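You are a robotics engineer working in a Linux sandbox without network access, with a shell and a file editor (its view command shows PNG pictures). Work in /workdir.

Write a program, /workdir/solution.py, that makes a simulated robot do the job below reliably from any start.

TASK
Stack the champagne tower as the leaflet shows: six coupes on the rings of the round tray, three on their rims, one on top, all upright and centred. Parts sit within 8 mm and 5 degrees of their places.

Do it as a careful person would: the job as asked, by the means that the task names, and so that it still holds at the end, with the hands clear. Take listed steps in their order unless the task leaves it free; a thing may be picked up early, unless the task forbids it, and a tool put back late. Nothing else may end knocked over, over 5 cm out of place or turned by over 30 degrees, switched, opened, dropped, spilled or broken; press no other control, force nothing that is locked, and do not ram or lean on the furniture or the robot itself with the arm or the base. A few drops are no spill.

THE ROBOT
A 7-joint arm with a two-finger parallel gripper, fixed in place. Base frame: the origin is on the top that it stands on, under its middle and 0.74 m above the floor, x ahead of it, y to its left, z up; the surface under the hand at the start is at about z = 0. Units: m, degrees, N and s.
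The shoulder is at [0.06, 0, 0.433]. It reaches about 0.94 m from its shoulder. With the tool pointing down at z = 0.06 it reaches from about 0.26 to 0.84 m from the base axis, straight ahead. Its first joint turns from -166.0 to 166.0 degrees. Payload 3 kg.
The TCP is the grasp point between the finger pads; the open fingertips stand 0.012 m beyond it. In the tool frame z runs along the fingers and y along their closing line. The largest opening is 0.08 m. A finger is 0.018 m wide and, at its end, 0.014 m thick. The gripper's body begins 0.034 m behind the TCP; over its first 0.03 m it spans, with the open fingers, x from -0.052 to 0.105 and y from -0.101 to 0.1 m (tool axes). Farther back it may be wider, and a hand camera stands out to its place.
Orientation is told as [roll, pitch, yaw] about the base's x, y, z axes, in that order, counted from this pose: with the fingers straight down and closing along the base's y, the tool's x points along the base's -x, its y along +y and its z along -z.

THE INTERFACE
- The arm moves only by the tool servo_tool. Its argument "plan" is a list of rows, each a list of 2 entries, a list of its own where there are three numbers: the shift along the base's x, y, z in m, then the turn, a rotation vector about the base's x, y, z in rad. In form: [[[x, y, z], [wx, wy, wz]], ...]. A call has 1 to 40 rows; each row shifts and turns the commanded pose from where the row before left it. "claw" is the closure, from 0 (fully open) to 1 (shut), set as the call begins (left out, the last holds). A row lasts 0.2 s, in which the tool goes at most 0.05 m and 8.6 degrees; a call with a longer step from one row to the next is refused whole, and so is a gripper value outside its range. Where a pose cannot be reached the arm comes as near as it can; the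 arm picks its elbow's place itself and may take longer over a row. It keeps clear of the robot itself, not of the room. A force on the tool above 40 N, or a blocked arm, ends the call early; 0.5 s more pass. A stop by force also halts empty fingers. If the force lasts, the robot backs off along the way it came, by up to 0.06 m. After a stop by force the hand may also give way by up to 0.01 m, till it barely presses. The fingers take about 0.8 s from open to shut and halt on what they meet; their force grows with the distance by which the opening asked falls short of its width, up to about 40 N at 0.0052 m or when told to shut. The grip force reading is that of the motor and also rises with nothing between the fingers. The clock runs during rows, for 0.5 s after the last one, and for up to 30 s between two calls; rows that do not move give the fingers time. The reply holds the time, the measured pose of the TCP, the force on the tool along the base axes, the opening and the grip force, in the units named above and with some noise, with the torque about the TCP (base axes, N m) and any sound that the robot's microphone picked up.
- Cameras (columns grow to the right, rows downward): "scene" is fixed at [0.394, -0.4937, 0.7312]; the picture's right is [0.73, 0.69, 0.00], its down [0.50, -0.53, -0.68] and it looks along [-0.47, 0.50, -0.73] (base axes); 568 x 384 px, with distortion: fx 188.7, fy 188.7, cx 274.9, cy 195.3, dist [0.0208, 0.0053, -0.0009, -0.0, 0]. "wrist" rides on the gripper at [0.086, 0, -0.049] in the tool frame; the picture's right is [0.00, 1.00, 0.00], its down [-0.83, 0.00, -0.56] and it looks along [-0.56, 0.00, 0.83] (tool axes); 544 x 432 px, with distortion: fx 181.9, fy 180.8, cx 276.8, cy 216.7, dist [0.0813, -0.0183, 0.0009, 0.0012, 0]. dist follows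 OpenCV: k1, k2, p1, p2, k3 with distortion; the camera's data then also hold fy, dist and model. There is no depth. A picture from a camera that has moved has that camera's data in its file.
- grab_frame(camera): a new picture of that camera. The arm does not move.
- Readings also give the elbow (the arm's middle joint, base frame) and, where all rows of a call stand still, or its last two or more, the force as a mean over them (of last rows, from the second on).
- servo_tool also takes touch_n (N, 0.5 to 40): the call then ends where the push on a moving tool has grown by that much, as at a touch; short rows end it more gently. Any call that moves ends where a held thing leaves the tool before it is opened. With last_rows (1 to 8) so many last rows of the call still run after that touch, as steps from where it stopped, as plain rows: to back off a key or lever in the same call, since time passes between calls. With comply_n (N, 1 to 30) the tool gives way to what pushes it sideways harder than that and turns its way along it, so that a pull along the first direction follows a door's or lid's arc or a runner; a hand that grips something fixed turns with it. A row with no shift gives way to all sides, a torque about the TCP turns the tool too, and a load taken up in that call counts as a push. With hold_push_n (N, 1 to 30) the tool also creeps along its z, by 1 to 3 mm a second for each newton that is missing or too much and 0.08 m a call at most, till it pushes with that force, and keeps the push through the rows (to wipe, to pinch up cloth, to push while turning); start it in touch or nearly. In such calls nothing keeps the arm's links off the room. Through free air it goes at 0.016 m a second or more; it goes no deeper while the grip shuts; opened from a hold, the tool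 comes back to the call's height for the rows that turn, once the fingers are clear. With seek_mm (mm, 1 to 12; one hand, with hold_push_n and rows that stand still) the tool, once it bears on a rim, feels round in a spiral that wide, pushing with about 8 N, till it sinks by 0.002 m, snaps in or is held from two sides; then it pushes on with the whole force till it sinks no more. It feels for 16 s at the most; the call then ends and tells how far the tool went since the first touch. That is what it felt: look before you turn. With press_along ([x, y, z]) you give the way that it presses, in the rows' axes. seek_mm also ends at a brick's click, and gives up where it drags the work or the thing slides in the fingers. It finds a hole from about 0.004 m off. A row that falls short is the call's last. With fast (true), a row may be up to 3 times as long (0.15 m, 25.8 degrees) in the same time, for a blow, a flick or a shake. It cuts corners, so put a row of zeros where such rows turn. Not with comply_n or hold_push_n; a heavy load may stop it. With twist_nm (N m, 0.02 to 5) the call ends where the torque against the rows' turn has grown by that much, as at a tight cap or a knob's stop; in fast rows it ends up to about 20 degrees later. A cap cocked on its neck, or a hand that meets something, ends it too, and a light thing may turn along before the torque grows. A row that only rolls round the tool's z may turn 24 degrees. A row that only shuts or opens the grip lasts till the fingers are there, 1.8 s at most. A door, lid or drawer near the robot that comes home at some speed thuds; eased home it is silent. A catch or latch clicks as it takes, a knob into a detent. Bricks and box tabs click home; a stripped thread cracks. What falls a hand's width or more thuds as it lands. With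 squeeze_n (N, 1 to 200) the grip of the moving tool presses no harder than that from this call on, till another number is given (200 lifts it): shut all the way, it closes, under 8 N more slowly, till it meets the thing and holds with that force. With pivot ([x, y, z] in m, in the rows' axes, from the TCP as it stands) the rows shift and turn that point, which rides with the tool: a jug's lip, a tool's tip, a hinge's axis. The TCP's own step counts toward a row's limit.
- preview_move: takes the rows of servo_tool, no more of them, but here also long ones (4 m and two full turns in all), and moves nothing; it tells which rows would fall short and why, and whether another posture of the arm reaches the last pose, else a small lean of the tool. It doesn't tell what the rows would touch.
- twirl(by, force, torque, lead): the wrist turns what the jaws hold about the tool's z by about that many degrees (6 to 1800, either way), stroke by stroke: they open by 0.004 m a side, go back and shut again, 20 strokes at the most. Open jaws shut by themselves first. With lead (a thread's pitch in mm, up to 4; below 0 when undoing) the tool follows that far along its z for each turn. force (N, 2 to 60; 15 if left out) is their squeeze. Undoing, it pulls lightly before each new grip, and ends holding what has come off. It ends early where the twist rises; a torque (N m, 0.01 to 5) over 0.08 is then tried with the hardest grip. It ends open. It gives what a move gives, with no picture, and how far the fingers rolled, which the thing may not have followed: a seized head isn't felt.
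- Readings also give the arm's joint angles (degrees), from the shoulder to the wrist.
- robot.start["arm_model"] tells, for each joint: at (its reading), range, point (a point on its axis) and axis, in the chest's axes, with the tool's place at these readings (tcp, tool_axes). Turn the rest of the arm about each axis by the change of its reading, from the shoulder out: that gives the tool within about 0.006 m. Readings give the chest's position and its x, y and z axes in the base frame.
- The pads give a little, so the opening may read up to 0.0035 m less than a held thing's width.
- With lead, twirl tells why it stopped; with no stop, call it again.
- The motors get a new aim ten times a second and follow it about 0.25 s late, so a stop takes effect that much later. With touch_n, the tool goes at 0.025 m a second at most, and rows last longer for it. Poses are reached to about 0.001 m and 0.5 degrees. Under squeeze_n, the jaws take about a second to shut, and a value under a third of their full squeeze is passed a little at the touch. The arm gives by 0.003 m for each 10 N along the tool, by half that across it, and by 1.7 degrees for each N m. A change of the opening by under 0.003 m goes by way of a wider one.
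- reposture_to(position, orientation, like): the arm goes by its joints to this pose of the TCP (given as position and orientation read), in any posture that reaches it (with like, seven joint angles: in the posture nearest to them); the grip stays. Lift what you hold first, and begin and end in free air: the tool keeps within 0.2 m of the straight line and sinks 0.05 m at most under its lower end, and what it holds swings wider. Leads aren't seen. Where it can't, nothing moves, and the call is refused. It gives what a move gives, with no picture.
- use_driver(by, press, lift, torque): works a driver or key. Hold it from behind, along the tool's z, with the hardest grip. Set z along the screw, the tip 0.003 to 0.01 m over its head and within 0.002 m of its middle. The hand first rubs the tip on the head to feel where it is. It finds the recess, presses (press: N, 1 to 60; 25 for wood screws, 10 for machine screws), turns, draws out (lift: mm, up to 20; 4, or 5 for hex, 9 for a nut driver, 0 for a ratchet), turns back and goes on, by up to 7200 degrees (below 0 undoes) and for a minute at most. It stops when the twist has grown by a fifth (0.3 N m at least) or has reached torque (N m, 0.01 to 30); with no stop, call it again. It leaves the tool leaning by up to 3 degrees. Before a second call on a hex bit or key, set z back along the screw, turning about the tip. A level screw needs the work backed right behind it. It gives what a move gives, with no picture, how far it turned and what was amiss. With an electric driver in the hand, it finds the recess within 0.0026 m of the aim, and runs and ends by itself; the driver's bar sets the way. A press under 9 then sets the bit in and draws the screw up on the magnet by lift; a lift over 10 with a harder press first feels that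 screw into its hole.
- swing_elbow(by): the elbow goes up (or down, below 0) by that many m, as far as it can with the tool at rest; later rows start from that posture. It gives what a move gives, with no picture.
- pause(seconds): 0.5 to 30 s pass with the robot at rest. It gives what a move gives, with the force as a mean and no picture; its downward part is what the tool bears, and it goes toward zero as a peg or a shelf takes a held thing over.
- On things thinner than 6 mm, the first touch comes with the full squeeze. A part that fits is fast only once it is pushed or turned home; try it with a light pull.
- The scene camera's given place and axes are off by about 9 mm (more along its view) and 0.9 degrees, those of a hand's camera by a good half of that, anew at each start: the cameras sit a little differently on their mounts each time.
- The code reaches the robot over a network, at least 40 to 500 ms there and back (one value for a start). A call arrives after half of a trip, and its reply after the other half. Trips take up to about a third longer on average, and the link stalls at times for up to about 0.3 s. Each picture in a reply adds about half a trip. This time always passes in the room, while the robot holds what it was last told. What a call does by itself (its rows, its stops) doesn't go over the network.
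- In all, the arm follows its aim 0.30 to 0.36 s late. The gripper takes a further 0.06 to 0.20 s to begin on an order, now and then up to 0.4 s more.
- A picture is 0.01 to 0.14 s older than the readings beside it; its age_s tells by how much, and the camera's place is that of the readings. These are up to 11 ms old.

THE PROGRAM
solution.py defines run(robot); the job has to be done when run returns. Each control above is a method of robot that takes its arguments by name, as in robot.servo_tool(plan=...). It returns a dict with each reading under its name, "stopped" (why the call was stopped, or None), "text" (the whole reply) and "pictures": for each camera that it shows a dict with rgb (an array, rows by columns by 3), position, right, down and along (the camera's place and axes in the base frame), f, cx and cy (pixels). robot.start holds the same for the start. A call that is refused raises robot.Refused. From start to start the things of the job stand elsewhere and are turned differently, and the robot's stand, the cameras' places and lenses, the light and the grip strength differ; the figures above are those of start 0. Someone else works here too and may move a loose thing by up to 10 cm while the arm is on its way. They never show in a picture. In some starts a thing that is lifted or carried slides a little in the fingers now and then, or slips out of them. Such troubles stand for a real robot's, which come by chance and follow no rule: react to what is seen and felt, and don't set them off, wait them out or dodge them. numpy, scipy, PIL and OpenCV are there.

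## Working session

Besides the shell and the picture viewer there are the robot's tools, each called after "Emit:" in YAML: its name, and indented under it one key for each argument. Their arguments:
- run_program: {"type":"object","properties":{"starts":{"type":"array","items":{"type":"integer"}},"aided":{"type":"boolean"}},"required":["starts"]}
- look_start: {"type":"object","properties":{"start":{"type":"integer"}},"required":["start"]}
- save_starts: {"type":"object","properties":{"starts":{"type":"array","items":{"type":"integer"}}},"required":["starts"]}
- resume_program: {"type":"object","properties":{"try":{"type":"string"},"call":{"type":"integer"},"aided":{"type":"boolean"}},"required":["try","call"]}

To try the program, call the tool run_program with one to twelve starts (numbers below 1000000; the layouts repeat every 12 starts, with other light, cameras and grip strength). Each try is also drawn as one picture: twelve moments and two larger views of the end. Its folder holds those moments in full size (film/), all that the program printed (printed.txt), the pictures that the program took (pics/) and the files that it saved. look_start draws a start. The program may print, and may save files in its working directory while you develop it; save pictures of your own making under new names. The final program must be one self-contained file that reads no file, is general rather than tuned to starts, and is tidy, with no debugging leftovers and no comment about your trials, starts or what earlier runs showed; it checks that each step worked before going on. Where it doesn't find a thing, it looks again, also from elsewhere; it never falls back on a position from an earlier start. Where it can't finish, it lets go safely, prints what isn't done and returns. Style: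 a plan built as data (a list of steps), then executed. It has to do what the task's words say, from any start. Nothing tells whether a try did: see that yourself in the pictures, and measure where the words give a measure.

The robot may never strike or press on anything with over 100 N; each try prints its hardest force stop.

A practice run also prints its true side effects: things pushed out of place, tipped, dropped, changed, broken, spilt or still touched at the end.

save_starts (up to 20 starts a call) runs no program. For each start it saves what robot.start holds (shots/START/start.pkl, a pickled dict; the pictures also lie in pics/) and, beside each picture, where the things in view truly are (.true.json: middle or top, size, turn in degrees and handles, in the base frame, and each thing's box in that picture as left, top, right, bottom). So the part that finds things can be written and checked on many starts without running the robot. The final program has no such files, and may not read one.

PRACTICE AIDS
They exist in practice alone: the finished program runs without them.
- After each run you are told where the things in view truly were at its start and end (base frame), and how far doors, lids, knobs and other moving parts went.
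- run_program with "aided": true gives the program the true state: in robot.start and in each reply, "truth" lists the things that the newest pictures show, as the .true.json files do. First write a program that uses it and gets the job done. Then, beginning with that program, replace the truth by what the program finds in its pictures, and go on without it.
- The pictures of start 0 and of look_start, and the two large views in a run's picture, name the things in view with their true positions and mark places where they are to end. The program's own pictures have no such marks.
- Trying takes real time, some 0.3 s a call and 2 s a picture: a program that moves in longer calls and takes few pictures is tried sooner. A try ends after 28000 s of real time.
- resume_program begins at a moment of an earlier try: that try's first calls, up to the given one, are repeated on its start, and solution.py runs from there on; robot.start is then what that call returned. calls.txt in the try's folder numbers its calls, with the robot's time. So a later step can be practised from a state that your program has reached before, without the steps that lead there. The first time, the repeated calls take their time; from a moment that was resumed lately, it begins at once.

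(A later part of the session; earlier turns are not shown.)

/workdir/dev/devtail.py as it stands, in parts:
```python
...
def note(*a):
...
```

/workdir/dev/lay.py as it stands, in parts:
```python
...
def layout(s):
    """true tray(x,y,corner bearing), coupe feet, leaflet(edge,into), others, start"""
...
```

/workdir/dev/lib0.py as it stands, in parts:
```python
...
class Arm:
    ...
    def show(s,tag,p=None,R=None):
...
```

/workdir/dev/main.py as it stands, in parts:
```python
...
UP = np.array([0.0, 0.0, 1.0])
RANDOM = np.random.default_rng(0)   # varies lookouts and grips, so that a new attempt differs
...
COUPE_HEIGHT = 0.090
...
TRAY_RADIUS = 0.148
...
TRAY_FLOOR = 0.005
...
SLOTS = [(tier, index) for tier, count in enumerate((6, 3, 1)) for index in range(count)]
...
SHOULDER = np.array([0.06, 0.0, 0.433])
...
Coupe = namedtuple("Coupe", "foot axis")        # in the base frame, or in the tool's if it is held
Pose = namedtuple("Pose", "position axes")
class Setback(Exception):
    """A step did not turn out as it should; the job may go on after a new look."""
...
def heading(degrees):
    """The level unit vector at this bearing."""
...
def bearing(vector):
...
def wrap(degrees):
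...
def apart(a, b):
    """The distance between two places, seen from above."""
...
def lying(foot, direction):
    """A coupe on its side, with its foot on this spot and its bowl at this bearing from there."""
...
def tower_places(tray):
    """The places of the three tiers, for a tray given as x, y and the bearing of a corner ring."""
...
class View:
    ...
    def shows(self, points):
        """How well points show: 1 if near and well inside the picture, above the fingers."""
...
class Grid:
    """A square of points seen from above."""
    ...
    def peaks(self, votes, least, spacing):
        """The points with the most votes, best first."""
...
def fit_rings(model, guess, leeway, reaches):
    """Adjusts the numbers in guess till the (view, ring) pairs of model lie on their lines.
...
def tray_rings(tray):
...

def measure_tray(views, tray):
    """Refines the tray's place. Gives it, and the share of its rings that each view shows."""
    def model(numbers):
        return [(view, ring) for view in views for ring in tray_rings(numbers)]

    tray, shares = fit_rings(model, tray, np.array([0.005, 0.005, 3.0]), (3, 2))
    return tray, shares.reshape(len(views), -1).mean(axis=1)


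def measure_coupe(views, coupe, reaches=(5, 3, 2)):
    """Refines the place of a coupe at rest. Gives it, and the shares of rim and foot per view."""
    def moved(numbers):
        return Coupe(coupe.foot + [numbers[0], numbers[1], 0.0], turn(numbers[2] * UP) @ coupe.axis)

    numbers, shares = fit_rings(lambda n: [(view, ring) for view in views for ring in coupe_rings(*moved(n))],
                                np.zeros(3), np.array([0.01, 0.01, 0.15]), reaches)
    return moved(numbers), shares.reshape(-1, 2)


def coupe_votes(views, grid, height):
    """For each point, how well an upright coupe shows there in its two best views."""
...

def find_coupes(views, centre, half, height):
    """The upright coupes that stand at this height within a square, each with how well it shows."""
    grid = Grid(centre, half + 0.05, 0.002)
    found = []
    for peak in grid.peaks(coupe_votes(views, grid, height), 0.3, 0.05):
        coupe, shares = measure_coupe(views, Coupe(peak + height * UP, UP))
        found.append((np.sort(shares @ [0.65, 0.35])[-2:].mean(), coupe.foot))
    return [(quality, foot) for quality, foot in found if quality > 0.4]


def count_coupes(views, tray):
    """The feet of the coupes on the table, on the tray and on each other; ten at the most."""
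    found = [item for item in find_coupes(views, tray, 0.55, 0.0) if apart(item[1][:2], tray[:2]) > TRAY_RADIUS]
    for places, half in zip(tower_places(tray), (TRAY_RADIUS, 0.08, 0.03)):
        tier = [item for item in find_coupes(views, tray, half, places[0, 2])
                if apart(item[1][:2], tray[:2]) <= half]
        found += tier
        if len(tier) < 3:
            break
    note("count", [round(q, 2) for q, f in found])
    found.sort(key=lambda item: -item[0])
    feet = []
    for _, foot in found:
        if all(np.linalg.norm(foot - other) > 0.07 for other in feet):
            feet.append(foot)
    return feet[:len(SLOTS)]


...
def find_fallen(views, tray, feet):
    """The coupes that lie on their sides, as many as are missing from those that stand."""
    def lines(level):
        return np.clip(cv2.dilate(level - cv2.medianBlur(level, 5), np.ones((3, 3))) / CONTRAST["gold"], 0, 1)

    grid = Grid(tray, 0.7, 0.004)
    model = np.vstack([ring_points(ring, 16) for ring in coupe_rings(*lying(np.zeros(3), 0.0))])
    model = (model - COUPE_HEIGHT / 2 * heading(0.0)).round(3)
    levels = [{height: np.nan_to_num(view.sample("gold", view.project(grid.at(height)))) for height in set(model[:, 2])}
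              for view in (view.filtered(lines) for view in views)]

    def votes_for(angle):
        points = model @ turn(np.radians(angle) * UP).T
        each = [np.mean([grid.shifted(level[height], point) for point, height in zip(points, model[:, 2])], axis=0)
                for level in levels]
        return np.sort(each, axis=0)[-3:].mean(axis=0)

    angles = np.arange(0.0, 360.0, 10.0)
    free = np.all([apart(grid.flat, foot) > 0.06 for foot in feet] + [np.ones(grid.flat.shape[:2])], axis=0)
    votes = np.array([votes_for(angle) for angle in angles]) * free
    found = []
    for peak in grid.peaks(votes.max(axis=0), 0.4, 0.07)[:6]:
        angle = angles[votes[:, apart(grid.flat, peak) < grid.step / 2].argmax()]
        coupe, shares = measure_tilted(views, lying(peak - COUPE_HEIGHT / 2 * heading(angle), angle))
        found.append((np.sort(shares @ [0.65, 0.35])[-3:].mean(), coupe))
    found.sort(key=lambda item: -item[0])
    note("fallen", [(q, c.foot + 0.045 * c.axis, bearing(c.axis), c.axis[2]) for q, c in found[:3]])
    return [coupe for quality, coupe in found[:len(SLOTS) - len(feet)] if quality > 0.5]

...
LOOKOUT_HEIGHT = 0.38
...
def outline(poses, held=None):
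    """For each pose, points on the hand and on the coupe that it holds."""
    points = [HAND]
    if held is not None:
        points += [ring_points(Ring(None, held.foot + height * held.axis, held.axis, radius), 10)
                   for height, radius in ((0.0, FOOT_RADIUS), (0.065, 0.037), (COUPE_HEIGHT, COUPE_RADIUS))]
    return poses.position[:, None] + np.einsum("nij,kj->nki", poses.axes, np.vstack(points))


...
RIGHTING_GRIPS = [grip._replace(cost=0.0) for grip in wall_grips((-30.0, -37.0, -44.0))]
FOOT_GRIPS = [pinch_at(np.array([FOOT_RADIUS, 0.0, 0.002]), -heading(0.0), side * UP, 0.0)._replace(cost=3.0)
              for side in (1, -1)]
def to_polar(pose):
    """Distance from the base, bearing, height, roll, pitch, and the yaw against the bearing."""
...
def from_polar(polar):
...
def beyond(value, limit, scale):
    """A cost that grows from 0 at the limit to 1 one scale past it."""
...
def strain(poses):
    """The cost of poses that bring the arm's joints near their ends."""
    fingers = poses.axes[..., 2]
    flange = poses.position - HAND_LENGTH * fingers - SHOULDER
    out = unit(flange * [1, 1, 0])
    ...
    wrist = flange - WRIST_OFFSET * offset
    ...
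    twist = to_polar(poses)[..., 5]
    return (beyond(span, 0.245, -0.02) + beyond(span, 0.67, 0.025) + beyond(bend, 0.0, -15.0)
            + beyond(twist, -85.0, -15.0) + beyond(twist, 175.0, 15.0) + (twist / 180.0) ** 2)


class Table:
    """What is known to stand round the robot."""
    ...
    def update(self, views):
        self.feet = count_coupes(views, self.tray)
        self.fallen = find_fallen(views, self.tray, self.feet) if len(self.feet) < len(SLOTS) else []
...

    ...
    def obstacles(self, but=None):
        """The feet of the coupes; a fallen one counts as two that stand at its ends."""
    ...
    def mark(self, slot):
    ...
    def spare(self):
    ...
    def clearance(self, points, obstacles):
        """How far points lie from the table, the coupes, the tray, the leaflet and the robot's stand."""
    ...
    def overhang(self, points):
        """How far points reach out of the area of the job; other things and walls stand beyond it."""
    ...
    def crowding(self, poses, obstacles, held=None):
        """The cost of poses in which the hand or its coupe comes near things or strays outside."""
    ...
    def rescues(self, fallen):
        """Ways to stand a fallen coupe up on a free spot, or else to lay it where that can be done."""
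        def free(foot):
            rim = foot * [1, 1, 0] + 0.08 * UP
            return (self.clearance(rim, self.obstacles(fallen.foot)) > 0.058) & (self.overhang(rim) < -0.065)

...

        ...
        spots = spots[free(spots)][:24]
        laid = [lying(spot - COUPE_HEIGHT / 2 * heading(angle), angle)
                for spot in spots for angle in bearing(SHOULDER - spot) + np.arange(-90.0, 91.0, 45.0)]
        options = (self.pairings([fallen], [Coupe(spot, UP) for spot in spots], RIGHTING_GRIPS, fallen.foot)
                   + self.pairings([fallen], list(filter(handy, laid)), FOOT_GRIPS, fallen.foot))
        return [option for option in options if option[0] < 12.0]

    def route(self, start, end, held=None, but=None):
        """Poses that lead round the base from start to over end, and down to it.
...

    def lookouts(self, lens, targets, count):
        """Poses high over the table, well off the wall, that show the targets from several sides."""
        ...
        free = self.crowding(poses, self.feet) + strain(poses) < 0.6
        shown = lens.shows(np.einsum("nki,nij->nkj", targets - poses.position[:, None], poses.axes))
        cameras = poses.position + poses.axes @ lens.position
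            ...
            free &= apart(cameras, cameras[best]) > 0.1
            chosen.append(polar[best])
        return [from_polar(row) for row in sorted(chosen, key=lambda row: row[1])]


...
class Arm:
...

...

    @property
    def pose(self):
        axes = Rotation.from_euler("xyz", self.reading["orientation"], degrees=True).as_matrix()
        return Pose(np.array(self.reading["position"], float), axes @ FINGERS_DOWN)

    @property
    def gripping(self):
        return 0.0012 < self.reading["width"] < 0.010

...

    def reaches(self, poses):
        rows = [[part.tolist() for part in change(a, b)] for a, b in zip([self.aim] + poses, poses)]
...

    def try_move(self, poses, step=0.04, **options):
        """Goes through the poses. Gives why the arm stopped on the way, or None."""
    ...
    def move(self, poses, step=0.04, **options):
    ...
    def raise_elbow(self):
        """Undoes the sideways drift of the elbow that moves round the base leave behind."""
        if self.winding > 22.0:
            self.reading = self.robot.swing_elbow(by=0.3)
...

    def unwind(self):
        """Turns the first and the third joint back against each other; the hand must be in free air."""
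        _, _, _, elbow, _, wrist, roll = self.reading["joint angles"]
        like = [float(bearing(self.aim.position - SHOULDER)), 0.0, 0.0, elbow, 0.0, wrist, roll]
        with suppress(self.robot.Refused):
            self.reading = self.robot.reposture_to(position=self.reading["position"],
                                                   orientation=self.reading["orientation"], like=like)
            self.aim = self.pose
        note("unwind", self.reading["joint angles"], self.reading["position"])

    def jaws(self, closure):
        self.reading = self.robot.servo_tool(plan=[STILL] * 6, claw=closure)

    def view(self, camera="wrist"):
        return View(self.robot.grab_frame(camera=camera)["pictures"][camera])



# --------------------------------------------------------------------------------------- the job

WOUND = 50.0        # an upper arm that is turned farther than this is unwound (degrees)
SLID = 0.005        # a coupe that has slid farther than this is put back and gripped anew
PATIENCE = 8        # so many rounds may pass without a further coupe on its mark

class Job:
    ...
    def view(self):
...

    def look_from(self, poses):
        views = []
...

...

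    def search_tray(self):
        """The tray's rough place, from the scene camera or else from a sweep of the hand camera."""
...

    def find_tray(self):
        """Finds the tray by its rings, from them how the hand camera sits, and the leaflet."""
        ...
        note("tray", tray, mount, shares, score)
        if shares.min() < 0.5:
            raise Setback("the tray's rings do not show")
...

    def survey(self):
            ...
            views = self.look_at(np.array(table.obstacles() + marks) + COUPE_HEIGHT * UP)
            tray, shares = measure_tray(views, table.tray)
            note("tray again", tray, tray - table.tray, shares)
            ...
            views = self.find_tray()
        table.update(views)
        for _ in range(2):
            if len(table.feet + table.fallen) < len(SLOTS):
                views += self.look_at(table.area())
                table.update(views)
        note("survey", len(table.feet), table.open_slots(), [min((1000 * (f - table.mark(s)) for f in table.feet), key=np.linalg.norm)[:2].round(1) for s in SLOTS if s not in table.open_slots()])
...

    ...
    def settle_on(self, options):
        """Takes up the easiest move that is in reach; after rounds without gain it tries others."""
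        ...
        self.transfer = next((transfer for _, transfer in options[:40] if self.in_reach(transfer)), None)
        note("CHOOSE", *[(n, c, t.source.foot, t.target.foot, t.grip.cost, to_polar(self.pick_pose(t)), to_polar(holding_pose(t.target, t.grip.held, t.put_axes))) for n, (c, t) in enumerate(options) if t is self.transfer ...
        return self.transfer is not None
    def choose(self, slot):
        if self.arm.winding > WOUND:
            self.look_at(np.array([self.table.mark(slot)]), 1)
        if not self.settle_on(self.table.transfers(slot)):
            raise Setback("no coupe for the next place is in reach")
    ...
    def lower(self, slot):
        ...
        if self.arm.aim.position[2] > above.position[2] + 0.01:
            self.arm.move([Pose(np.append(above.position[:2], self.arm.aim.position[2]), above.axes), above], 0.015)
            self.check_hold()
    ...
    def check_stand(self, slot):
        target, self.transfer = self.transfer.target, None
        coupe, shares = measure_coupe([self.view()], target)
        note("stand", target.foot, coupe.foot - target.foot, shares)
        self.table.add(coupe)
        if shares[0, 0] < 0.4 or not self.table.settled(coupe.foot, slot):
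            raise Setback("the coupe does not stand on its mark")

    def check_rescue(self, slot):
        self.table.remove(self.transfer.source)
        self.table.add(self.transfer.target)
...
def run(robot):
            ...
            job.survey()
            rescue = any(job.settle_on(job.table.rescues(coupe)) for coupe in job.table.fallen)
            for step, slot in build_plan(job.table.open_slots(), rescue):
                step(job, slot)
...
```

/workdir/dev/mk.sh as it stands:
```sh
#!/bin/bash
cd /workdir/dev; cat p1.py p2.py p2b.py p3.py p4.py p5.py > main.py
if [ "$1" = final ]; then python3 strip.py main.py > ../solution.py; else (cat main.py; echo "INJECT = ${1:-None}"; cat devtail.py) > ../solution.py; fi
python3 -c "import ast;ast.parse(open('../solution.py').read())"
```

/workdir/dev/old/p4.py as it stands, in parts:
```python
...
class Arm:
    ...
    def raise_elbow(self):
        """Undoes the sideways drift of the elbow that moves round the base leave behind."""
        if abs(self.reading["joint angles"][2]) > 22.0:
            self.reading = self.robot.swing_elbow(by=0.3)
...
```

```bash
cd /workdir/dev; python3 - <<'E'
def sub(f,a,b):
    s=open(f).read(); assert s.count(a)==1,(f,a,s.count(a)); open(f,'w').write(s.replace(a,b))
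def between(f,a,b,new):
    s=open(f).read(); i=s.index(a); j=s.index(b,i); open(f,'w').write(s[:i]+new+s[j:])
between('p2.py','def measure_tray','def measure_coupe','''def tray_stays(views, tray):
    """Whether the tray is still at this place; two of its rings must show well in each view."""
    def model(numbers):
        return [(view, ring) for view in views for ring in tray_rings(numbers)]

    found, shares = fit_rings(model, tray, np.array([0.005, 0.005, 3.0]), (3, 2))
    shift = apart(tower_places(found)[0], tower_places(tray)[0]).max()
    note("tray again", shift, np.sort(shares)[-2 * len(views):].mean())
    return shift < 0.004 and np.sort(shares)[-2 * len(views):].mean() > 0.45


''')
between('p2.py','def find_coupes','    note("count"','''def find_coupes(views, centre, half, height, known):
    """The upright coupes that stand at this height within a square, each with how well it shows.

    Where one is known to stand, less of it need show.
    """
    grid = Grid(centre, half + 0.05, 0.002)
    guesses = [(foot, 0.15) for foot in known if np.isclose(foot[2], height)]
    guesses += [(peak + height * UP, 0.0) for peak in grid.peaks(coupe_votes(views, grid, height), 0.3, 0.05)]
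    found = []
    for foot, trust in guesses:
        coupe, shares = measure_coupe(views, Coupe(foot, UP))
        found.append((trust + np.sort(shares @ [0.65, 0.35])[-2:].mean(), coupe.foot))
    return [(quality, foot) for quality, foot in found if quality > 0.43]


def count_coupes(views, tray, known):
    """The feet of the coupes on the table, on the tray and on each other; ten at the most."""
    found = [item for item in find_coupes(views, tray, 0.6, 0.0, known) if apart(item[1][:2], tray[:2]) > TRAY_RADIUS]
    for places, half in zip(tower_places(tray), (TRAY_RADIUS, 0.08, 0.03)):
        tier = [item for item in find_coupes(views, tray, half, places[0, 2], known)
                if apart(item[1][:2], tray[:2]) <= half]
        found += tier
        if len(tier) < 3:
            break
''')
sub('p2.py','''    note("count", [round(q, 2) for q, f in found])
    found.sort(key=lambda item: -item[0])
    feet = []
    for _, foot in found:
        if all(np.linalg.norm(foot - other) > 0.07 for other in feet):
            feet.append(foot)
''','''    feet = []
    for _, foot in sorted(found, key=lambda item: -item[0]):
        if all(np.linalg.norm(foot - other) > 0.07 for other in feet):
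            feet.append(foot)
    note("count", [round(q, 2) for q, f in sorted(found, key=lambda item: -item[0]) if any(f is g for g in feet)])
''')
sub('p2.py','''        found.append((np.sort(shares @ [0.65, 0.35])[-3:].mean(), coupe))
''','''        floor = TRAY_FLOOR if apart(coupe.foot[:2], tray[:2]) < TRAY_RADIUS else 0.0
        found.append((np.sort(shares @ [0.65, 0.35])[-3:].mean(),
                      lying(np.append(coupe.foot[:2], floor), bearing(coupe.axis))))
''')
sub('p3.py','count_coupes(views, self.tray)','count_coupes(views, self.tray, self.feet)')
sub('p3.py','beyond(bend, 0.0, -15.0)','beyond(bend, 6.0, -11.0)')
sub('p3.py','rim = foot * [1, 1, 0] + 0.08 * UP','rim = foot * [1, 1, 0] + 0.07 * UP')
sub('p3.py','''        laid = [lying(spot - COUPE_HEIGHT / 2 * heading(angle), angle)
                for spot in spots for angle in bearing(SHOULDER - spot) + np.arange(-90.0, 91.0, 45.0)]
''','''        laid = [lying(spot - COUPE_HEIGHT / 2 * heading(angle), angle)
                for spot in spots for angle in RANDOM.uniform(0.0, 60.0) + np.arange(0.0, 360.0, 60.0)]
''')
sub('p3.py','''        return [option for option in options if option[0] < 12.0]''','''        return [(cost, transfer) for cost, transfer in options if cost - transfer.grip.cost < 6.0]''')
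sub('p3.py','._replace(cost=3.0)','._replace(cost=4.0)')
between('p3.py','    def lookouts(self','        shown = lens','''    def high_poses(self):
        """Poses high over the table that keep well off the walls."""
        middle = bearing(np.append(self.tray[:2], 0.0) - SHOULDER) + RANDOM.uniform(-6.0, 6.0)
        polar = np.stack(np.meshgrid(np.linspace(0.33, 0.65, 5), middle + np.arange(-60.0, 61.0, 12.0),
                                     LOOKOUT_HEIGHT, 0.0, (0.0, 12.0, 24.0), np.arange(-60.0, 61.0, 30.0)),
                         axis=-1).reshape(-1, 6)
        poses = from_polar(polar)
        return from_polar(polar[self.crowding(poses, self.feet) + strain(poses) < 0.6])

    def room(self, poses):
        """How much room there is round the hand in these poses."""
        points = outline(poses)
        return np.minimum(self.clearance(points, self.obstacles()), 0.05 - self.overhang(points)).min(axis=1)

    def open_air(self):
        poses = self.high_poses()
        best = self.room(poses).argmax()
        return Pose(poses.position[best], poses.axes[best])

    def lookouts(self, lens, targets, count):
        """High poses from which the hand camera shows the targets from several sides."""
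        poses = self.high_poses()
        free = np.ones(len(poses.position), bool)
''')
sub('p3.py','''            chosen.append(polar[best])
        return [from_polar(row) for row in sorted(chosen, key=lambda row: row[1])]''','''            chosen.append(Pose(poses.position[best], poses.axes[best]))
        return sorted(chosen, key=lambda pose: bearing(pose.position - SHOULDER))''')
sub('p3.py','''    """For each pose, points on the hand and on the coupe that it holds."""''','''    """For each of one or more poses, points on the hand and on the coupe that it holds."""''')
sub('p3.py','''    return poses.position[:, None] + np.einsum("nij,kj->nki", poses.axes, np.vstack(points))''','''    return poses.position[..., None, :] + np.einsum("...ij,kj->...ki", poses.axes, np.vstack(points))''')
sub('p3.py','0.05 - self.overhang(points)).min(axis=1)','0.05 - self.overhang(points)).min(axis=-1)')
between('p4.py','''    @property
    def winding''','    def reaches','''    @property
    def wound_up(self):
        """Whether the upper arm or the forearm is turned far about itself."""
        joints = self.reading["joint angles"]
        return abs(joints[2]) > 50.0 or abs(joints[4]) > 90.0

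''')
sub('p4.py','if self.winding > 22.0:','if abs(self.reading["joint angles"][2]) > 22.0:')
between('p4.py','    def unwind','    def jaws','''    def reposture(self, pose):
        """Goes to a pose by the joints, into the posture with the elbow up and the forearm straight."""
        _, angle, _, roll, pitch, twist = to_polar(pose).tolist()
        self.reading = self.robot.reposture_to(position=pose.position.tolist(), orientation=[roll, pitch, wrap(twist + angle)],
                                               like=[angle, -10.0, 0.0, 135.0, 0.0, 55.0, -twist])
        self.aim = self.pose
        note("unwind", self.reading["joint angles"], self.reading["position"], self.reading["stopped"])

''')
sub('p5.py','''WOUND = 50.0        # an upper arm that is turned farther than this is unwound (degrees)
''','')
between('p5.py','    def look_from','    def search_tray','''    def unwind(self):
        """Brings an arm that has wound itself up back to its plain posture, in the open air."""
        if self.arm.wound_up:
            pose = self.table.open_air()
            self.arm.try_move(self.table.route(self.arm.aim, pose))
            note("room", self.table.room(self.arm.pose), self.arm.reading["joint angles"])
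            if self.table.room(self.arm.pose) > 0.06:
                with suppress(self.arm.robot.Refused):
                    self.arm.reposture(pose)

    def look_from(self, poses):
        views = []
        for pose in poses:
            self.arm.move(self.table.route(self.arm.aim, pose))
            self.arm.raise_elbow()
            views.append(self.view())
        return views

    def look_at(self, targets):
        self.unwind()
        return self.look_from(self.table.lookouts(self.arm.lens, targets, 4))

''')
between('p5.py','''            tray, shares = measure_tray''','''        for _ in range(2):''','''            table.update(views)
        if self.mount is None or (len(table.spare()) > len(table.feet) - 3 and not tray_stays(views, table.tray)):
            views = self.find_tray()
            table.update(views)
''')
sub('p5.py','''        if self.arm.winding > WOUND:
            self.look_at(np.array([self.table.mark(slot)]), 1)
''','''        self.unwind()
''')
sub('p5.py','''above.axes), above], 0.015)''','''above.axes), above], 0.005, touch_n=3.0)''')
sub('p5.py','''        coupe, shares = measure_coupe([self.view()], target)
''','''        view = self.view()
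        coupe, shares = measure_coupe([view], target)
''')
sub('p5.py','''            raise Setback("the coupe does not stand on its mark")
''','''            raise Setback("the coupe does not stand on its mark")
        if slot[0] == 0 and not tray_stays([view], self.table.tray):
            raise Setback("the tray may have been moved")
''')
sub('p5.py','''            rescue = any(job.settle_on(job.table.rescues(coupe)) for coupe in job.table.fallen)
''','''            rescue = job.settle_on([option for coupe in job.table.fallen for option in job.table.rescues(coupe)])
''')
sub('p5.py','if shares.min() < 0.5:','if np.median(shares) < 0.4:')
sub('p5.py','''        note("CHOOSE", *[''','''        if options: note("CHOOSE", *[''')
E
./mk.sh "(1,9)"; python3 t4.py 0 7 11 1 2 3 4; python3 t14.py 0 1 3; python3 - <<'E'
import sys; sys.path.insert(0,'/workdir/dev')
import os; os.chdir('/workdir/dev')
from main import *
from lay import layout
for s in (0,1,3):
    tray,feet,leaf,oth,st=layout(s); T=Table(); T.tray,T.leaflet=tray,leaf; T.ever_seen=list(feet); T.feet=[np.array(T.mark(q)) for q in SLOTS[:10]]
    p=T.open_air(); print(to_polar(p).round(2),T.room(p))
E
```

```text
0 6.5/32/0.12/100% 2.0/22/0.21/92% 1.4/12/0.21/69% 0.9/0/0.21/88% 1.1/12/0.21/19% 1.2/0/0.21/34% 2.7/32/0.21/34% 1.2/0/0.25/42% 1.2/0/0.30/30% 1.5/0/0.30/19% win 0.42 5.3
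7 10.3/32/0.21/92% 2.1/22/0.21/92% 1.7/22/0.21/15% 0.8/0/0.21/65% 0.8/0/0.21/42% 1.0/0/0.21/88% 3.0/32/0.21/34% 1.3/0/0.25/38% 1.3/0/0.25/46% 1.7/12/0.30/38% win 0.43 5.5
11 5.1/32/0.12/100% 1.5/22/0.21/84% 1.1/12/0.21/50% 0.9/0/0.21/88% 1.1/0/0.21/73% 1.2/0/0.21/42% 2.2/22/0.21/19% 1.1/0/0.21/42% 1.1/0/0.25/57% 1.4/0/0.30/34% win 0.42 4.8
1 0.7/0/0.12/100% 0.7/0/0.21/69% 0.9/0/0.21/80% 1.0/0/0.21/19% 1.1/0/0.21/69% 1.0/0/0.21/23% 1.2/0/0.21/42% 1.4/12/0.25/61% 1.4/0/0.30/34% 4.5/32/0.30/38% win 0.39 5.2
2 0.8/0/0.12/100% 0.8/0/0.21/80% 1.0/0/0.21/84% 1.0/0/0.21/15% 1.1/0/0.21/26% 1.1/0/0.21/15% 1.1/0/0.21/42% 1.3/0/0.30/38% 1.2/0/0.30/53% 1.3/0/0.30/23% win 0.42 4.8
3 0.7/0/0.12/100% 0.7/0/0.21/11% 0.8/0/0.21/69% 0.9/0/0.21/88% 1.0/0/0.21/76% 1.2/0/0.21/42% 1.1/0/0.21/38% 2.1/22/0.25/50% 2.6/22/0.30/53% 2.5/12/0.30/38% win 0.41 5.2
4 0.8/0/0.12/100% 0.8/0/0.21/15% 0.8/0/0.21/57% 0.9/0/0.21/88% 1.0/0/0.21/76% 1.2/0/0.21/42% 1.2/0/0.21/42% 1.6/12/0.25/46% 2.0/22/0.30/53% 3.0/22/0.30/42% win 0.43 4.8
0 F6.6 F7.1 W5.2 -(0.43,-0.24,-135) F5.5 W5.9 F5.9 F5.7 -(0.36,0.14,88) -(0.22,-0.20,-62) -(0.42,-0.22,-111) F5.5 -(0.23,-0.23,-68) F4.8 25
1 F5.0 F4.7 W3.7 F6.7 F5.0 F5.1 W4.6 F5.2 F5.0 F4.7 W2.5 F5.0 F5.0 F4.9 26
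3 W1.6 F7.1 F4.9 F5.2 W1.5 F4.9 -(0.22,-0.18,-127) F6.7 F5.4 F4.8 F5.3 F4.9 F5.0 F4.7 25
[  0.41 -31.62   0.38   0.     0.     0.  ] 0.13900000000000004
[  0.33 -63.54   0.38  -0.    24.    60.  ] 0.16262541690647
[  0.33 -17.57   0.38   0.     0.   -60.  ] 0.13900000000000004
```

Emit:
run_program:
  starts: [0,1,4]
  aided: true

```text
start 0: the program ran to its end; ended at 729 s after 385 calls; force stops 0; side effects: none; picture: runs/016_start0/film.png
truly, at the start (base frame, m): tower tray middle [0.299, -0.039, 0.008], turned -84.0 degrees; champagne coupe middle [0.226, 0.185, 0.045], turned -90.0 degrees; champagne coupe middle [0.326, 0.196, 0.045], turned -96.0 degrees; champagne coupe middle [0.43, 0.185, 0.045], turned -90.0 degrees; champagne coupe middle [0.25, 0.311, 0.045], turned -105.0 degrees; champagne coupe middle [0.406, 0.309, 0.045], turned -96.0 degrees; champagne coupe middle [0.155, -0.277, 0.045], turned -89.0 degrees; champagne coupe middle [0.279, -0.27, 0.045], turned -80.0 degrees; champagne coupe middle [0.43, -0.265, 0.045], turned -90.0 degrees; champagne coupe middle [0.226, -0.374, 0.045], turned -90.0 degrees; champagne coupe middle [0.43, -0.372, 0.045], turned -86.0 degrees; leaflet middle [0.582, -0.04, 0.133], turned -90.0 degrees
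truly, at the end (base frame, m): tower tray middle [0.299, -0.039, 0.008], turned -84.0 degrees; champagne coupe middle [0.269, 0.0, 0.05], turned -96.0 degrees; champagne coupe middle [0.199, -0.05, 0.05], turned -55.0 degrees; champagne coupe middle [0.34, 0.05, 0.05], turned -21.0 degrees; champagne coupe middle [0.356, -0.119, 0.05], turned -161.0 degrees; champagne coupe middle [0.327, -0.081, 0.14], turned -69.0 degrees; champagne coupe middle [0.101, -0.217, 0.036], turned -140.0 degrees; champagne coupe middle [0.347, -0.034, 0.05], turned -105.0 degrees; champagne coupe middle [0.277, -0.083, 0.05], turned -172.0 degrees; champagne coupe middle [0.248, -0.045, 0.14], turned -117.0 degrees; champagne coupe middle [0.32, 0.005, 0.14], turned -151.0 degrees; leaflet middle [0.582, -0.04, 0.133], turned -90.0 degrees
Setback: injected drop
Setback: the coupe slid in the fingers
Setback: injected drop
Setback: no coupe for the next place is in reach
Setback: no coupe for the next place is in reach
Setback: no coupe for the next place is in reach
Setback: no coupe for the next place is in reach
Setback: no coupe for the next place is in reach
Setback: no coupe for the next place is in reach
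Setback: no coupe for the next place is in reach
Setback: no coupe for the next place is in reach
Not done: no coupe stands well at these places (tier, number): [(2, 0)]

start 1: the program ran to its end; ended at 927 s after 495 calls; force stops 0; side effects: none; picture: runs/016_start1/film.png
truly, at the start (base frame, m): tower tray middle [0.476, -0.311, 0.008], turned -180.0 degrees; champagne coupe middle [0.555, -0.096, 0.045], turned -157.0 degrees; champagne coupe middle [0.686, -0.31, 0.045], turned -174.0 degrees; champagne coupe middle [0.686, -0.416, 0.045], turned -178.0 degrees; champagne coupe middle [0.749, -0.207, 0.045], turned 173.0 degrees; champagne coupe middle [0.819, -0.422, 0.045], turned -167.0 degrees; champagne coupe middle [0.233, -0.161, 0.045], turned 162.0 degrees; champagne coupe middle [0.229, -0.305, 0.045], turned -170.0 degrees; champagne coupe middle [0.234, -0.426, 0.045], turned -177.0 degrees; champagne coupe middle [0.092, -0.261, 0.045], turned 148.0 degrees; champagne coupe middle [0.082, -0.391, 0.045], turned -169.0 degrees; leaflet middle [0.46, -0.582, 0.133], turned 180.0 degrees
truly, at the end (base frame, m): tower tray middle [0.476, -0.311, 0.008], turned -180.0 degrees; champagne coupe middle [0.519, -0.336, 0.14], turned 115.0 degrees; champagne coupe middle [0.476, -0.212, 0.05], turned -116.0 degrees; champagne coupe middle [0.434, -0.287, 0.05], turned -127.0 degrees; champagne coupe middle [0.477, -0.361, 0.05], turned -136.0 degrees; champagne coupe middle [0.478, -0.313, 0.23], turned 65.0 degrees; champagne coupe middle [0.434, -0.336, 0.14], turned 161.0 degrees; champagne coupe middle [0.519, -0.288, 0.05], turned 168.0 degrees; champagne coupe middle [0.391, -0.36, 0.05], turned 154.0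 degrees; champagne coupe middle [0.476, -0.261, 0.14], turned -86.0 degrees; champagne coupe middle [0.561, -0.361, 0.05], turned -138.0 degrees; leaflet middle [0.46, -0.582, 0.133], turned 180.0 degrees
Setback: injected drop
Setback: injected drop
Setback: a coupe still lies on its side
Setback: a coupe still lies on its side
Setback: a coupe still lies on its side
Setback: a coupe still lies on its side
The tower stands.

start 4: the program ran to its end; ended at 807 s after 453 calls; force stops 0; side effects: none; picture: runs/016_start4/film.png
truly, at the start (base frame, m): tower tray middle [0.552, 0.108, 0.008], turned -137.0 degrees; champagne coupe middle [0.637, 0.337, 0.045], turned -138.0 degrees; champagne coupe middle [0.723, 0.26, 0.045], turned -131.0 degrees; champagne coupe middle [0.787, 0.185, 0.045], turned -134.0 degrees; champagne coupe middle [0.71, 0.447, 0.045], turned -145.0 degrees; champagne coupe middle [0.823, 0.376, 0.045], turned -132.0 degrees; champagne coupe middle [0.27, 0.031, 0.045], turned -134.0 degrees; champagne coupe middle [0.364, -0.036, 0.045], turned -132.0 degrees; champagne coupe middle [0.453, -0.116, 0.045], turned -152.0 degrees; champagne coupe middle [0.275, -0.112, 0.045], turned -123.0 degrees; champagne coupe middle [0.383, -0.228, 0.045], turned -114.0 degrees
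truly, at the end (base frame, m): tower tray middle [0.552, 0.108, 0.008], turned -137.0 degrees; champagne coupe middle [0.483, 0.179, 0.05], turned 104.0 degrees; champagne coupe middle [0.523, 0.013, 0.05], turned -94.0 degrees; champagne coupe middle [0.586, 0.071, 0.05], turned -80.0 degrees; champagne coupe middle [0.649, 0.129, 0.05], turned -39.0 degrees; champagne coupe middle [0.601, 0.119, 0.14], turned 61.0 degrees; champagne coupe middle [0.536, 0.06, 0.14], turned 165.0 degrees; champagne coupe middle [0.568, 0.154, 0.05], turned -63.0 degrees; champagne coupe middle [0.504, 0.096, 0.05], turned -128.0 degrees; champagne coupe middle [0.518, 0.143, 0.14], turned -29.0 degrees; champagne coupe middle [0.435, -0.299, 0.036], turned -132.0 degrees; leaflet middle [0.737, -0.086, 0.133], turned -135.0 degrees
Setback: injected drop
Setback: the coupe is no longer where it was
Setback: a coupe still lies on its side
Setback: injected drop
Setback: no coupe for the next place is in reach
Setback: no coupe for the next place is in reach
Setback: no coupe for the next place is in reach
Setback: no coupe for the next place is in reach
Setback: no coupe for the next place is in reach
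Setback: no coupe for the next place is in reach
Setback: no coupe for the next place is in reach
Setback: no coupe for the next place is in reach
Not done: no coupe stands well at these places (tier, number): [(2, 0)]
```

```bash
cd /workdir/dev; python3 sum.py 016
```

```text
== 016_start0 maxq3 63 unw 0 pics 121 final 9 9 maxoff 4.7 minq 0.56 rounds 13 / 13
   #23 INJECT drop
   #26 SETBACK injected drop (0.2896 -0.2338 0.1781) 0.04
   slide #174 slid  6.6 -0.  moved 7.039 tilt 0.2093
   #174 SETBACK the coupe slid in the fingers (0.3704 0.1486 0.1175) 0.0046
   slide #200 slid -2.2 -1.6 moved 4.503 tilt 3.378
   #235 INJECT drop
   #238 SETBACK injected drop (0.1681 -0.2408 0.1792) 0.0397
   #243  NEW champagne coupe (0.101 -0.217 0.036) 84
   slide #264 slid  3.2 -0.5 moved 4.552 tilt 2.225
   #326 SETBACK no coupe for the next place is in reach (0.3891 0.0171 0.3806) 0.0229
   #334 SETBACK no coupe for the next place is in reach (0.3848 -0.0519 0.3795) 0.0229
   #342 SETBACK no coupe for the next place is in reach (0.3867 0.0373 0.3812) 0.0229
   #350 SETBACK no coupe for the next place is in reach (0.3855 -0.0531 0.3794) 0.0229
   #358 SETBACK no coupe for the next place is in reach (0.3878 -0.0425 0.3795) 0.0229
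   #367 SETBACK no coupe for the next place is in reach (0.3886 0.0364 0.3808) 0.0229
   #376 SETBACK no coupe for the next place is in reach (0.3826 -0.0605 0.3791) 0.0229
   #385 SETBACK no coupe for the next place is in reach (0.3878 -0.044 0.3776) 0.0229
== 016_start1 maxq3 47 unw 2 pics 157 final 10 10 maxoff 2.9 minq 0.47 rounds 15 / 15
   #22 INJECT drop
   #25 SETBACK injected drop (0.5457 -0.132 0.1755) 0.04
   #29  NEW champagne coupe (0.435 -0.074 0.036) 84
   slide #87 slid  2.7 -0.8 moved 6.689 tilt 3.525
   #205 INJECT drop
   #208 SETBACK injected drop (0.2434 -0.1986 0.1774) 0.0403
   #212  NEW champagne coupe (0.315 -0.109 0.036) 84
   #246  NEW champagne coupe (0.211 -0.247 0.036) 84
   #253 SETBACK a coupe still lies on its side (0.6379 -0.2975 0.3794) 0.0221
   slide #276 slid  4.4 -0.6 moved 5.514 tilt 1.608
   #283  TEXT servo_tool out of reach, approached as far as the arm can: row 3 (row 3: joint 5, 6 at its end (1 is at the shoulder); short by 0.024 m and
   #292 SETBACK a coupe still lies on its side (0.526 -0.15 0.3798) 0.0224
   slide #311 slid -2.3 6.7 moved 6.516 tilt 86.91
   #324  NEW champagne coupe (0.172 -0.412 0.036) 84
   #330 SETBACK a coupe still lies on its side (0.5645 -0.2648 0.3797) 0.0224
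   slide #349 slid -0.8 3.5 moved 5.699 tilt 86.42
   #361  NEW champagne coupe (0.177 -0.284 0.036) 84
   #368 SETBACK a coupe still lies on its side (0.4815 -0.2489 0.38) 0.0217
== 016_start4 maxq3 143 unw 1 pics 154 final 9 9 maxoff 4.7 minq 0.44 rounds 19 / 16
   #32 INJECT drop
   #35 SETBACK injected drop (0.3912 -0.0073 0.1757) 0.0401
   #41  NEW champagne coupe (0.409 -0.124 0.035) 85
   slide #96 slid -0.5 -2.8 moved 5.133 tilt 3.315
   #135 SETBACK the coupe is no longer where it was (0.7595 0.223 0.1306) 0.0229
   #167  NEW champagne coupe (0.646 0.323 0.036) 84
   #173 SETBACK a coupe still lies on its side (0.5696 0.2581 0.3795) 0.0219
   #274 INJECT drop
   #277 SETBACK injected drop (0.4122 -0.2011 0.1759) 0.0399
   #281  NEW champagne coupe (0.435 -0.299 0.036) 84
   slide #333 slid  0.7 -2.5 moved 4.094 tilt 3.114
   #397 SETBACK no coupe for the next place is in reach (0.5452 0.0549 0.3777) 0.0223
   #405 SETBACK no coupe for the next place is in reach (0.4505 0.1233 0.3777) 0.0223
   #413 SETBACK no coupe for the next place is in reach (0.4607 0.0832 0.3795) 0.0223
   #421 SETBACK no coupe for the next place is in reach (0.4592 0.0862 0.3784) 0.0223
   #429 SETBACK no coupe for the next place is in reach (0.5457 0.0641 0.3787) 0.0223
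   #437 SETBACK no coupe for the next place is in reach (0.4649 0.0625 0.3795) 0.0223
   #445 SETBACK no coupe for the next place is in reach (0.4605 0.084 0.3792) 0.0223
   #453 SETBACK no coupe for the next place is in reach (0.6286 0.0222 0.3785) 0.0223
```

```bash
cd /workdir; awk -F'[# ]' '$2>=212 && $2<=400' runs/016_start1/log.txt | grep -v "swing_elbow\|count\|survey\|tray again\|PIC\|pinch\|sight" | cut -c1-215 | awk '!/TRUE/ || NR%2==0' | head -64; grep "fallen\|CHOOSE" runs/016_start0/log.txt | tail -2 | cut -c1-200;  grep "fallen\|CHOOSE" runs/016_start4/log.txt | tail -2 | cut -c1-200
```

```text
#212  NEW champagne coupe (0.315 -0.109 0.036) 84
#220 fallen ((0.7447 [ 0.3149 -0.1086 0.036 ] 48.5 0.1104) (0.6847 [ 0.4347 -0.0744 0.036 ] 143.8 0.1104) (0.3731 [ 0.5827 -0.292 0.041 ] -102.4 0.1104))
#221 CHOOSE (0 5.183 [ 0.2852 -0.1421 0.031 ] [ 0.1785 -0.2754 0.031 ] 4 [ 0.3 -32.8 0.1 7.5 32.2 -4.7] [ 0.3 -66.7 0.1 6.5 10.9 10.8]) 154
#223  TRUE (0.315 -0.109 0.036) 84 (-0.013 0.084)
#231 hold [ 0.3146 -0.1082 0.0619] tilt 84.06 slid [-1.7 2.2] moved 3.588 [[0.5333 1. ]] 0.004
#233 hold [ 0.2151 -0.2516 0.0599] tilt 83.55 slid [-1.268 1.5652] moved 0.7582 [[0.6167 1. ]] 0.0039
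#235 hold [ 0.2153 -0.2513 0.0603] tilt 83.61 slid [-1.3 2.5] moved 0.6536 [[0.6167 1. ]] 0.0039
#237 hold [ 0.2153 -0.2511 0.0482] tilt 83.7 slid [-1.6 2.3] moved 0.2672 [[0.5833 1. ]] 0.0039
#241 touch stopped in row 10: the force on the tool changed by as much [-0.0004 0.0008 0.0021] (0.6 0.1 0) 0.0039
#246  NEW champagne coupe (0.211 -0.247 0.036) 84
#253 fallen ((0.9708 [ 0.2116 -0.2462 0.036 ] 31.06 0.1104) (0.705 [ 0.4348 -0.074 0.036 ] 143.6 0.1104) (0.3581 [ 0.5076 -0.4174 0.041 ] 30.39 0.1104))
#253 SETBACK a coupe still lies on its side (0.6379 -0.2975 0.3794) 0.0221
#261 fallen ((0.975 [ 0.2113 -0.2464 0.036 ] 31.05 0.1104) (0.7906 [ 0.4346 -0.0738 0.036 ] 143.7 0.1104) (0.4103 [ 0.5801 -0.2881 0.041 ] -102.4 0.1104))
#262 CHOOSE (0 1.379 [ 0.173 -0.2694 0.031 ] [ 0.2563 -0.2109 0. ] 0 [ 0.3 -51.3 0.1 -35.3 27.3 48.6] [ 0.3 -49.8 0.1 13.8 -43.2 59.4]) 883
#270  TRUE (0.211 -0.247 0.065) 84 (0.005 0.125)
#270 hold [ 0.2118 -0.2454 0.065 ] tilt 83.56 slid [-0.7083 -1.5348] moved 1.334 [[0.7333 0.9833]] 0.0043
#272  TRUE (0.235 -0.26 0.055) 70 (-0.012 0.123)
#272 hold [ 0.2356 -0.2587 0.056 ] tilt 69.58 slid [-0.4407 -1.2429] moved 0.7368 [[0.7833 1. ]] 0.0043
#274  TRUE (0.256 -0.211 0.068) 1 (0.022 0.114)
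#274 hold [ 0.2549 -0.2108 0.0692] tilt 0.5065 slid [-0.1107 -1.4229] moved 0.4038 [[0.75 0.9833]] 0.0043
#276  TRUE (0.255 -0.21 0.051) 2 (0.004 0.097)
#276 hold [ 0.2534 -0.2098 0.0517] tilt 1.608 slid [ 4.4 -0.6] moved 5.514 [[0.7833 1. ]] 0.0034
#279 touch stopped in row 12: the force on the tool changed by as much [-0.0003 -0.0002 0.0013] (-0.6 -0.8 -0.4) 0.0034
#283  TEXT servo_tool out of reach, approached as far as the arm can: row 3 (row 3: joint 5, 6 at its end (1 is at the shoulder); short by 0.024 m and 1.0 degrees) (0.2701 -0.2528 0.2178) 0.0224 (-131.3 45 52 135.5 
#283 room 0.06586 (-131.3 45 52 135.5 -163.8 -32.6 66)
#284 unwind (-65.1 -20.5 9.5 148.1 4.2 52.1 56.7) (0.292 -0.3378 0.3803) None
#286  NEW champagne coupe (0.256 -0.211 0.045) 0
#292 fallen ((0.7772 [ 0.434 -0.0732 0.036 ] 143.7 0.1104) (0.3572 [ 0.4872 -0.1369 0.036 ] -81.2 0.1104) (0.2864 [ 0.5976 -0.3097 0.041 ] 60.58 0.1104))
#292 SETBACK a coupe still lies on its side (0.526 -0.15 0.3798) 0.0224
#301 fallen ((0.685 [ 0.4347 -0.0741 0.036 ] 143.5 0.1104) (0.3556 [ 0.5475 -0.2314 0.041 ] 149.2 0.1104) (0.33 [ 0.5845 -0.2981 0.041 ] -100.1 0.1104))
#302 CHOOSE (0 7.621 [ 0.4707 -0.1007 0.031 ] [ 0.1321 -0.4024 0.031 ] 4 [ 0.4 -13.2 0.1 6.5 11.7 68. ] [ 0.4 -79.8 0.1 6.4 -7.3 -22. ]) 6
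#309  TRUE (0.434 -0.076 0.062) 88 (0.008 0.117)
#309 hold [ 0.4327 -0.0741 0.0625] tilt 85.51 slid [-1.4467 1.2818] moved 2.594 [[0.4833 1. ]] 0.0042
#311  TRUE (0.175 -0.41 0.178) 90 (0.134 0.223)
#311 hold [ 0.1775 -0.4118 0.1777] tilt 86.91 slid [-2.3 6.7] moved 6.516 [[0.4667 1. ]] 0.004
#313  TRUE (0.175 -0.408 0.076) 87 (0.029 0.123)
#313 hold [ 0.1769 -0.4108 0.075 ] tilt 83.73 slid [-1.8 6.8] moved 0.4895 [[0.4833 1. ]] 0.004
#316  TRUE (0.174 -0.409 0.049) 86 (0.002 0.095)
#316 hold [ 0.1758 -0.4114 0.0479] tilt 83.43 slid [-1.9 6.7] moved 0.2548 [[0.4833 1. ]] 0.004
#318 touch stopped in row 14: the force on the tool changed by as much [-0.0007 -0.0002 -0.001 ] (0.6 -0.4 -1.3) 0.004
#321 room 0.1827 (-81.9 -21.9 23.8 147.9 10.7 52.7 52)
#322 unwind (-67.6 -20.5 9.6 148.2 4.1 52.1 57) (0.2778 -0.3472 0.3804) None
#324  NEW champagne coupe (0.172 -0.412 0.036) 84
#330 fallen ((0.9786 [ 0.1726 -0.4124 0.036 ] -15.94 0.1104) (0.3661 [ 0.5761 -0.288 0.041 ] -89.93 0.1104) (0.2867 [ 0.3751 -0.2909 0.041 ] -77.54 0.1104))
#330 SETBACK a coupe still lies on its side (0.5645 -0.2648 0.3797) 0.0224
#338 fallen ((0.9903 [ 0.1727 -0.4123 0.036 ] -15.95 0.1104) (0.3136 [ 0.5766 -0.296 0.041 ] 80.43 0.1104) (0.2664 [ 0.5264 -0.4139 0.041 ] -59.05 0.1104))
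#339 CHOOSE (0 5.35 [ 0.1297 -0.4 0.031 ] [ 0.1377 -0.2677 0.031 ] 4 [ 0.4 -80. 0.1 6.4 -6.6 -26.6] [ 0.3 -75.2 0.1 6.7 18.6 -43.7]) 46
#341  TRUE (0.172 -0.412 0.036) 84 (-0.017 0.088)
#349 hold [ 0.1725 -0.4144 0.0617] tilt 86.42 slid [-0.8 3.5] moved 5.699 [[0.5833 0.9833]] 0.0039
#351 hold [ 0.1776 -0.2901 0.0628] tilt 83.41 slid [-1.1 3.7] moved 0.4319 [[0.5333 0.9833]] 0.0039
#353 hold [ 0.1765 -0.2904 0.0469] tilt 83.57 slid [-1.3 4.2] moved 0.8739 [[0.5 0.9833]] 0.0039
#355 touch stopped in row 10: the force on the tool changed by as much [ 0.0004 -0.0004 0.0025] (0 0.4 -0.6) 0.0039
#361  NEW champagne coupe (0.177 -0.284 0.036) 84
#368 fallen ((0.9825 [ 0.1778 -0.2845 0.036 ] -32.65 0.1104) (0.3628 [ 0.5835 -0.2978 0.041 ] -99.76 0.1104) (0.2547 [ 0.3652 -0.3014 0.041 ] 178.1 0.1104))
#368 SETBACK a coupe still lies on its side (0.4815 -0.2489 0.38) 0.0217
#376 fallen ((0.9806 [ 0.1781 -0.2844 0.036 ] -32.63 0.1104) (0.3497 [ 0.3698 -0.2864 0.041 ] -85.93 0.1104) (0.345 [ 0.5859 -0.302 0.041 ] -103.5 0.1104))
#377 CHOOSE (0 2.568 [ 0.1405 -0.2602 0.031 ] [ 0.7363 -0.3709 0. ] 0 [ 0.3 -59.8 0.1 48.8 17.8 67.8] [ 0.8 -26.1 0.1 -13.8 -43.2 -13.4]) 345
#385  TRUE (0.178 -0.284 0.066) 83 (0.006 0.126)
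#385 hold [ 0.1781 -0.2846 0.0669] tilt 82.49 slid [ 1.7 -2.5] moved 2.114 [[0.8333 0.9833]] 0.0046
#387  TRUE (0.236 -0.319 0.059) 72 (-0.007 0.125)
#387 hold [ 0.2365 -0.3193 0.0602] tilt 71.93 slid [ 1.5 -2.7] moved 1.125 [[0.85 1. ]] 0.0045
#389  TRUE (0.736 -0.371 0.205) 1 (0.159 0.251)
#389 hold [ 0.7363 -0.3697 0.206 ] tilt 1.452 slid [ 1.3 -3.1] moved 0.6921 [[0.8167 0.9833]] 0.0045
#391  TRUE (0.736 -0.372 0.084) 0 (0.039 0.129)
#376 fallen ((0.6928 [ 0.1007 -0.2165 0.036 ] 122.2 0.1104) (0.2706 [ 0.258 -0.6696 0.036 ] -9.514 0.1104) (0.2619 [0.2384 0.0494 0.041 ] 43.96 0.1104))
#385 fallen ((0.6725 [ 0.0979 -0.2183 0.036 ] 122 0.1104) (0.2761 [ 0.0568 -0.1436 0.036 ] 120.8 0.1104) (0.2533 [0.2159 0.0313 0.041 ] 39.66 0.1104))
#445 fallen ((0.7042 [ 0.4358 -0.2975 0.036 ] -42.54 0.1104) (0.3178 [0.6315 0.2046 0.041 ] -18.89 0.1104) (0.315 [0.531 0.2067 0.041 ] 60.24 0.1104))
#453 fallen ((0.7389 [ 0.4364 -0.2992 0.036 ] -42.77 0.1104) (0.2814 [0.6501 0.0709 0.041 ] -112.1 0.1104) (0.2758 [0.6271 0.1991 0.041 ] -54.78 0.1104))
```

```bash
cd /workdir/dev; ./mk.sh
```

```text
(no output)
```

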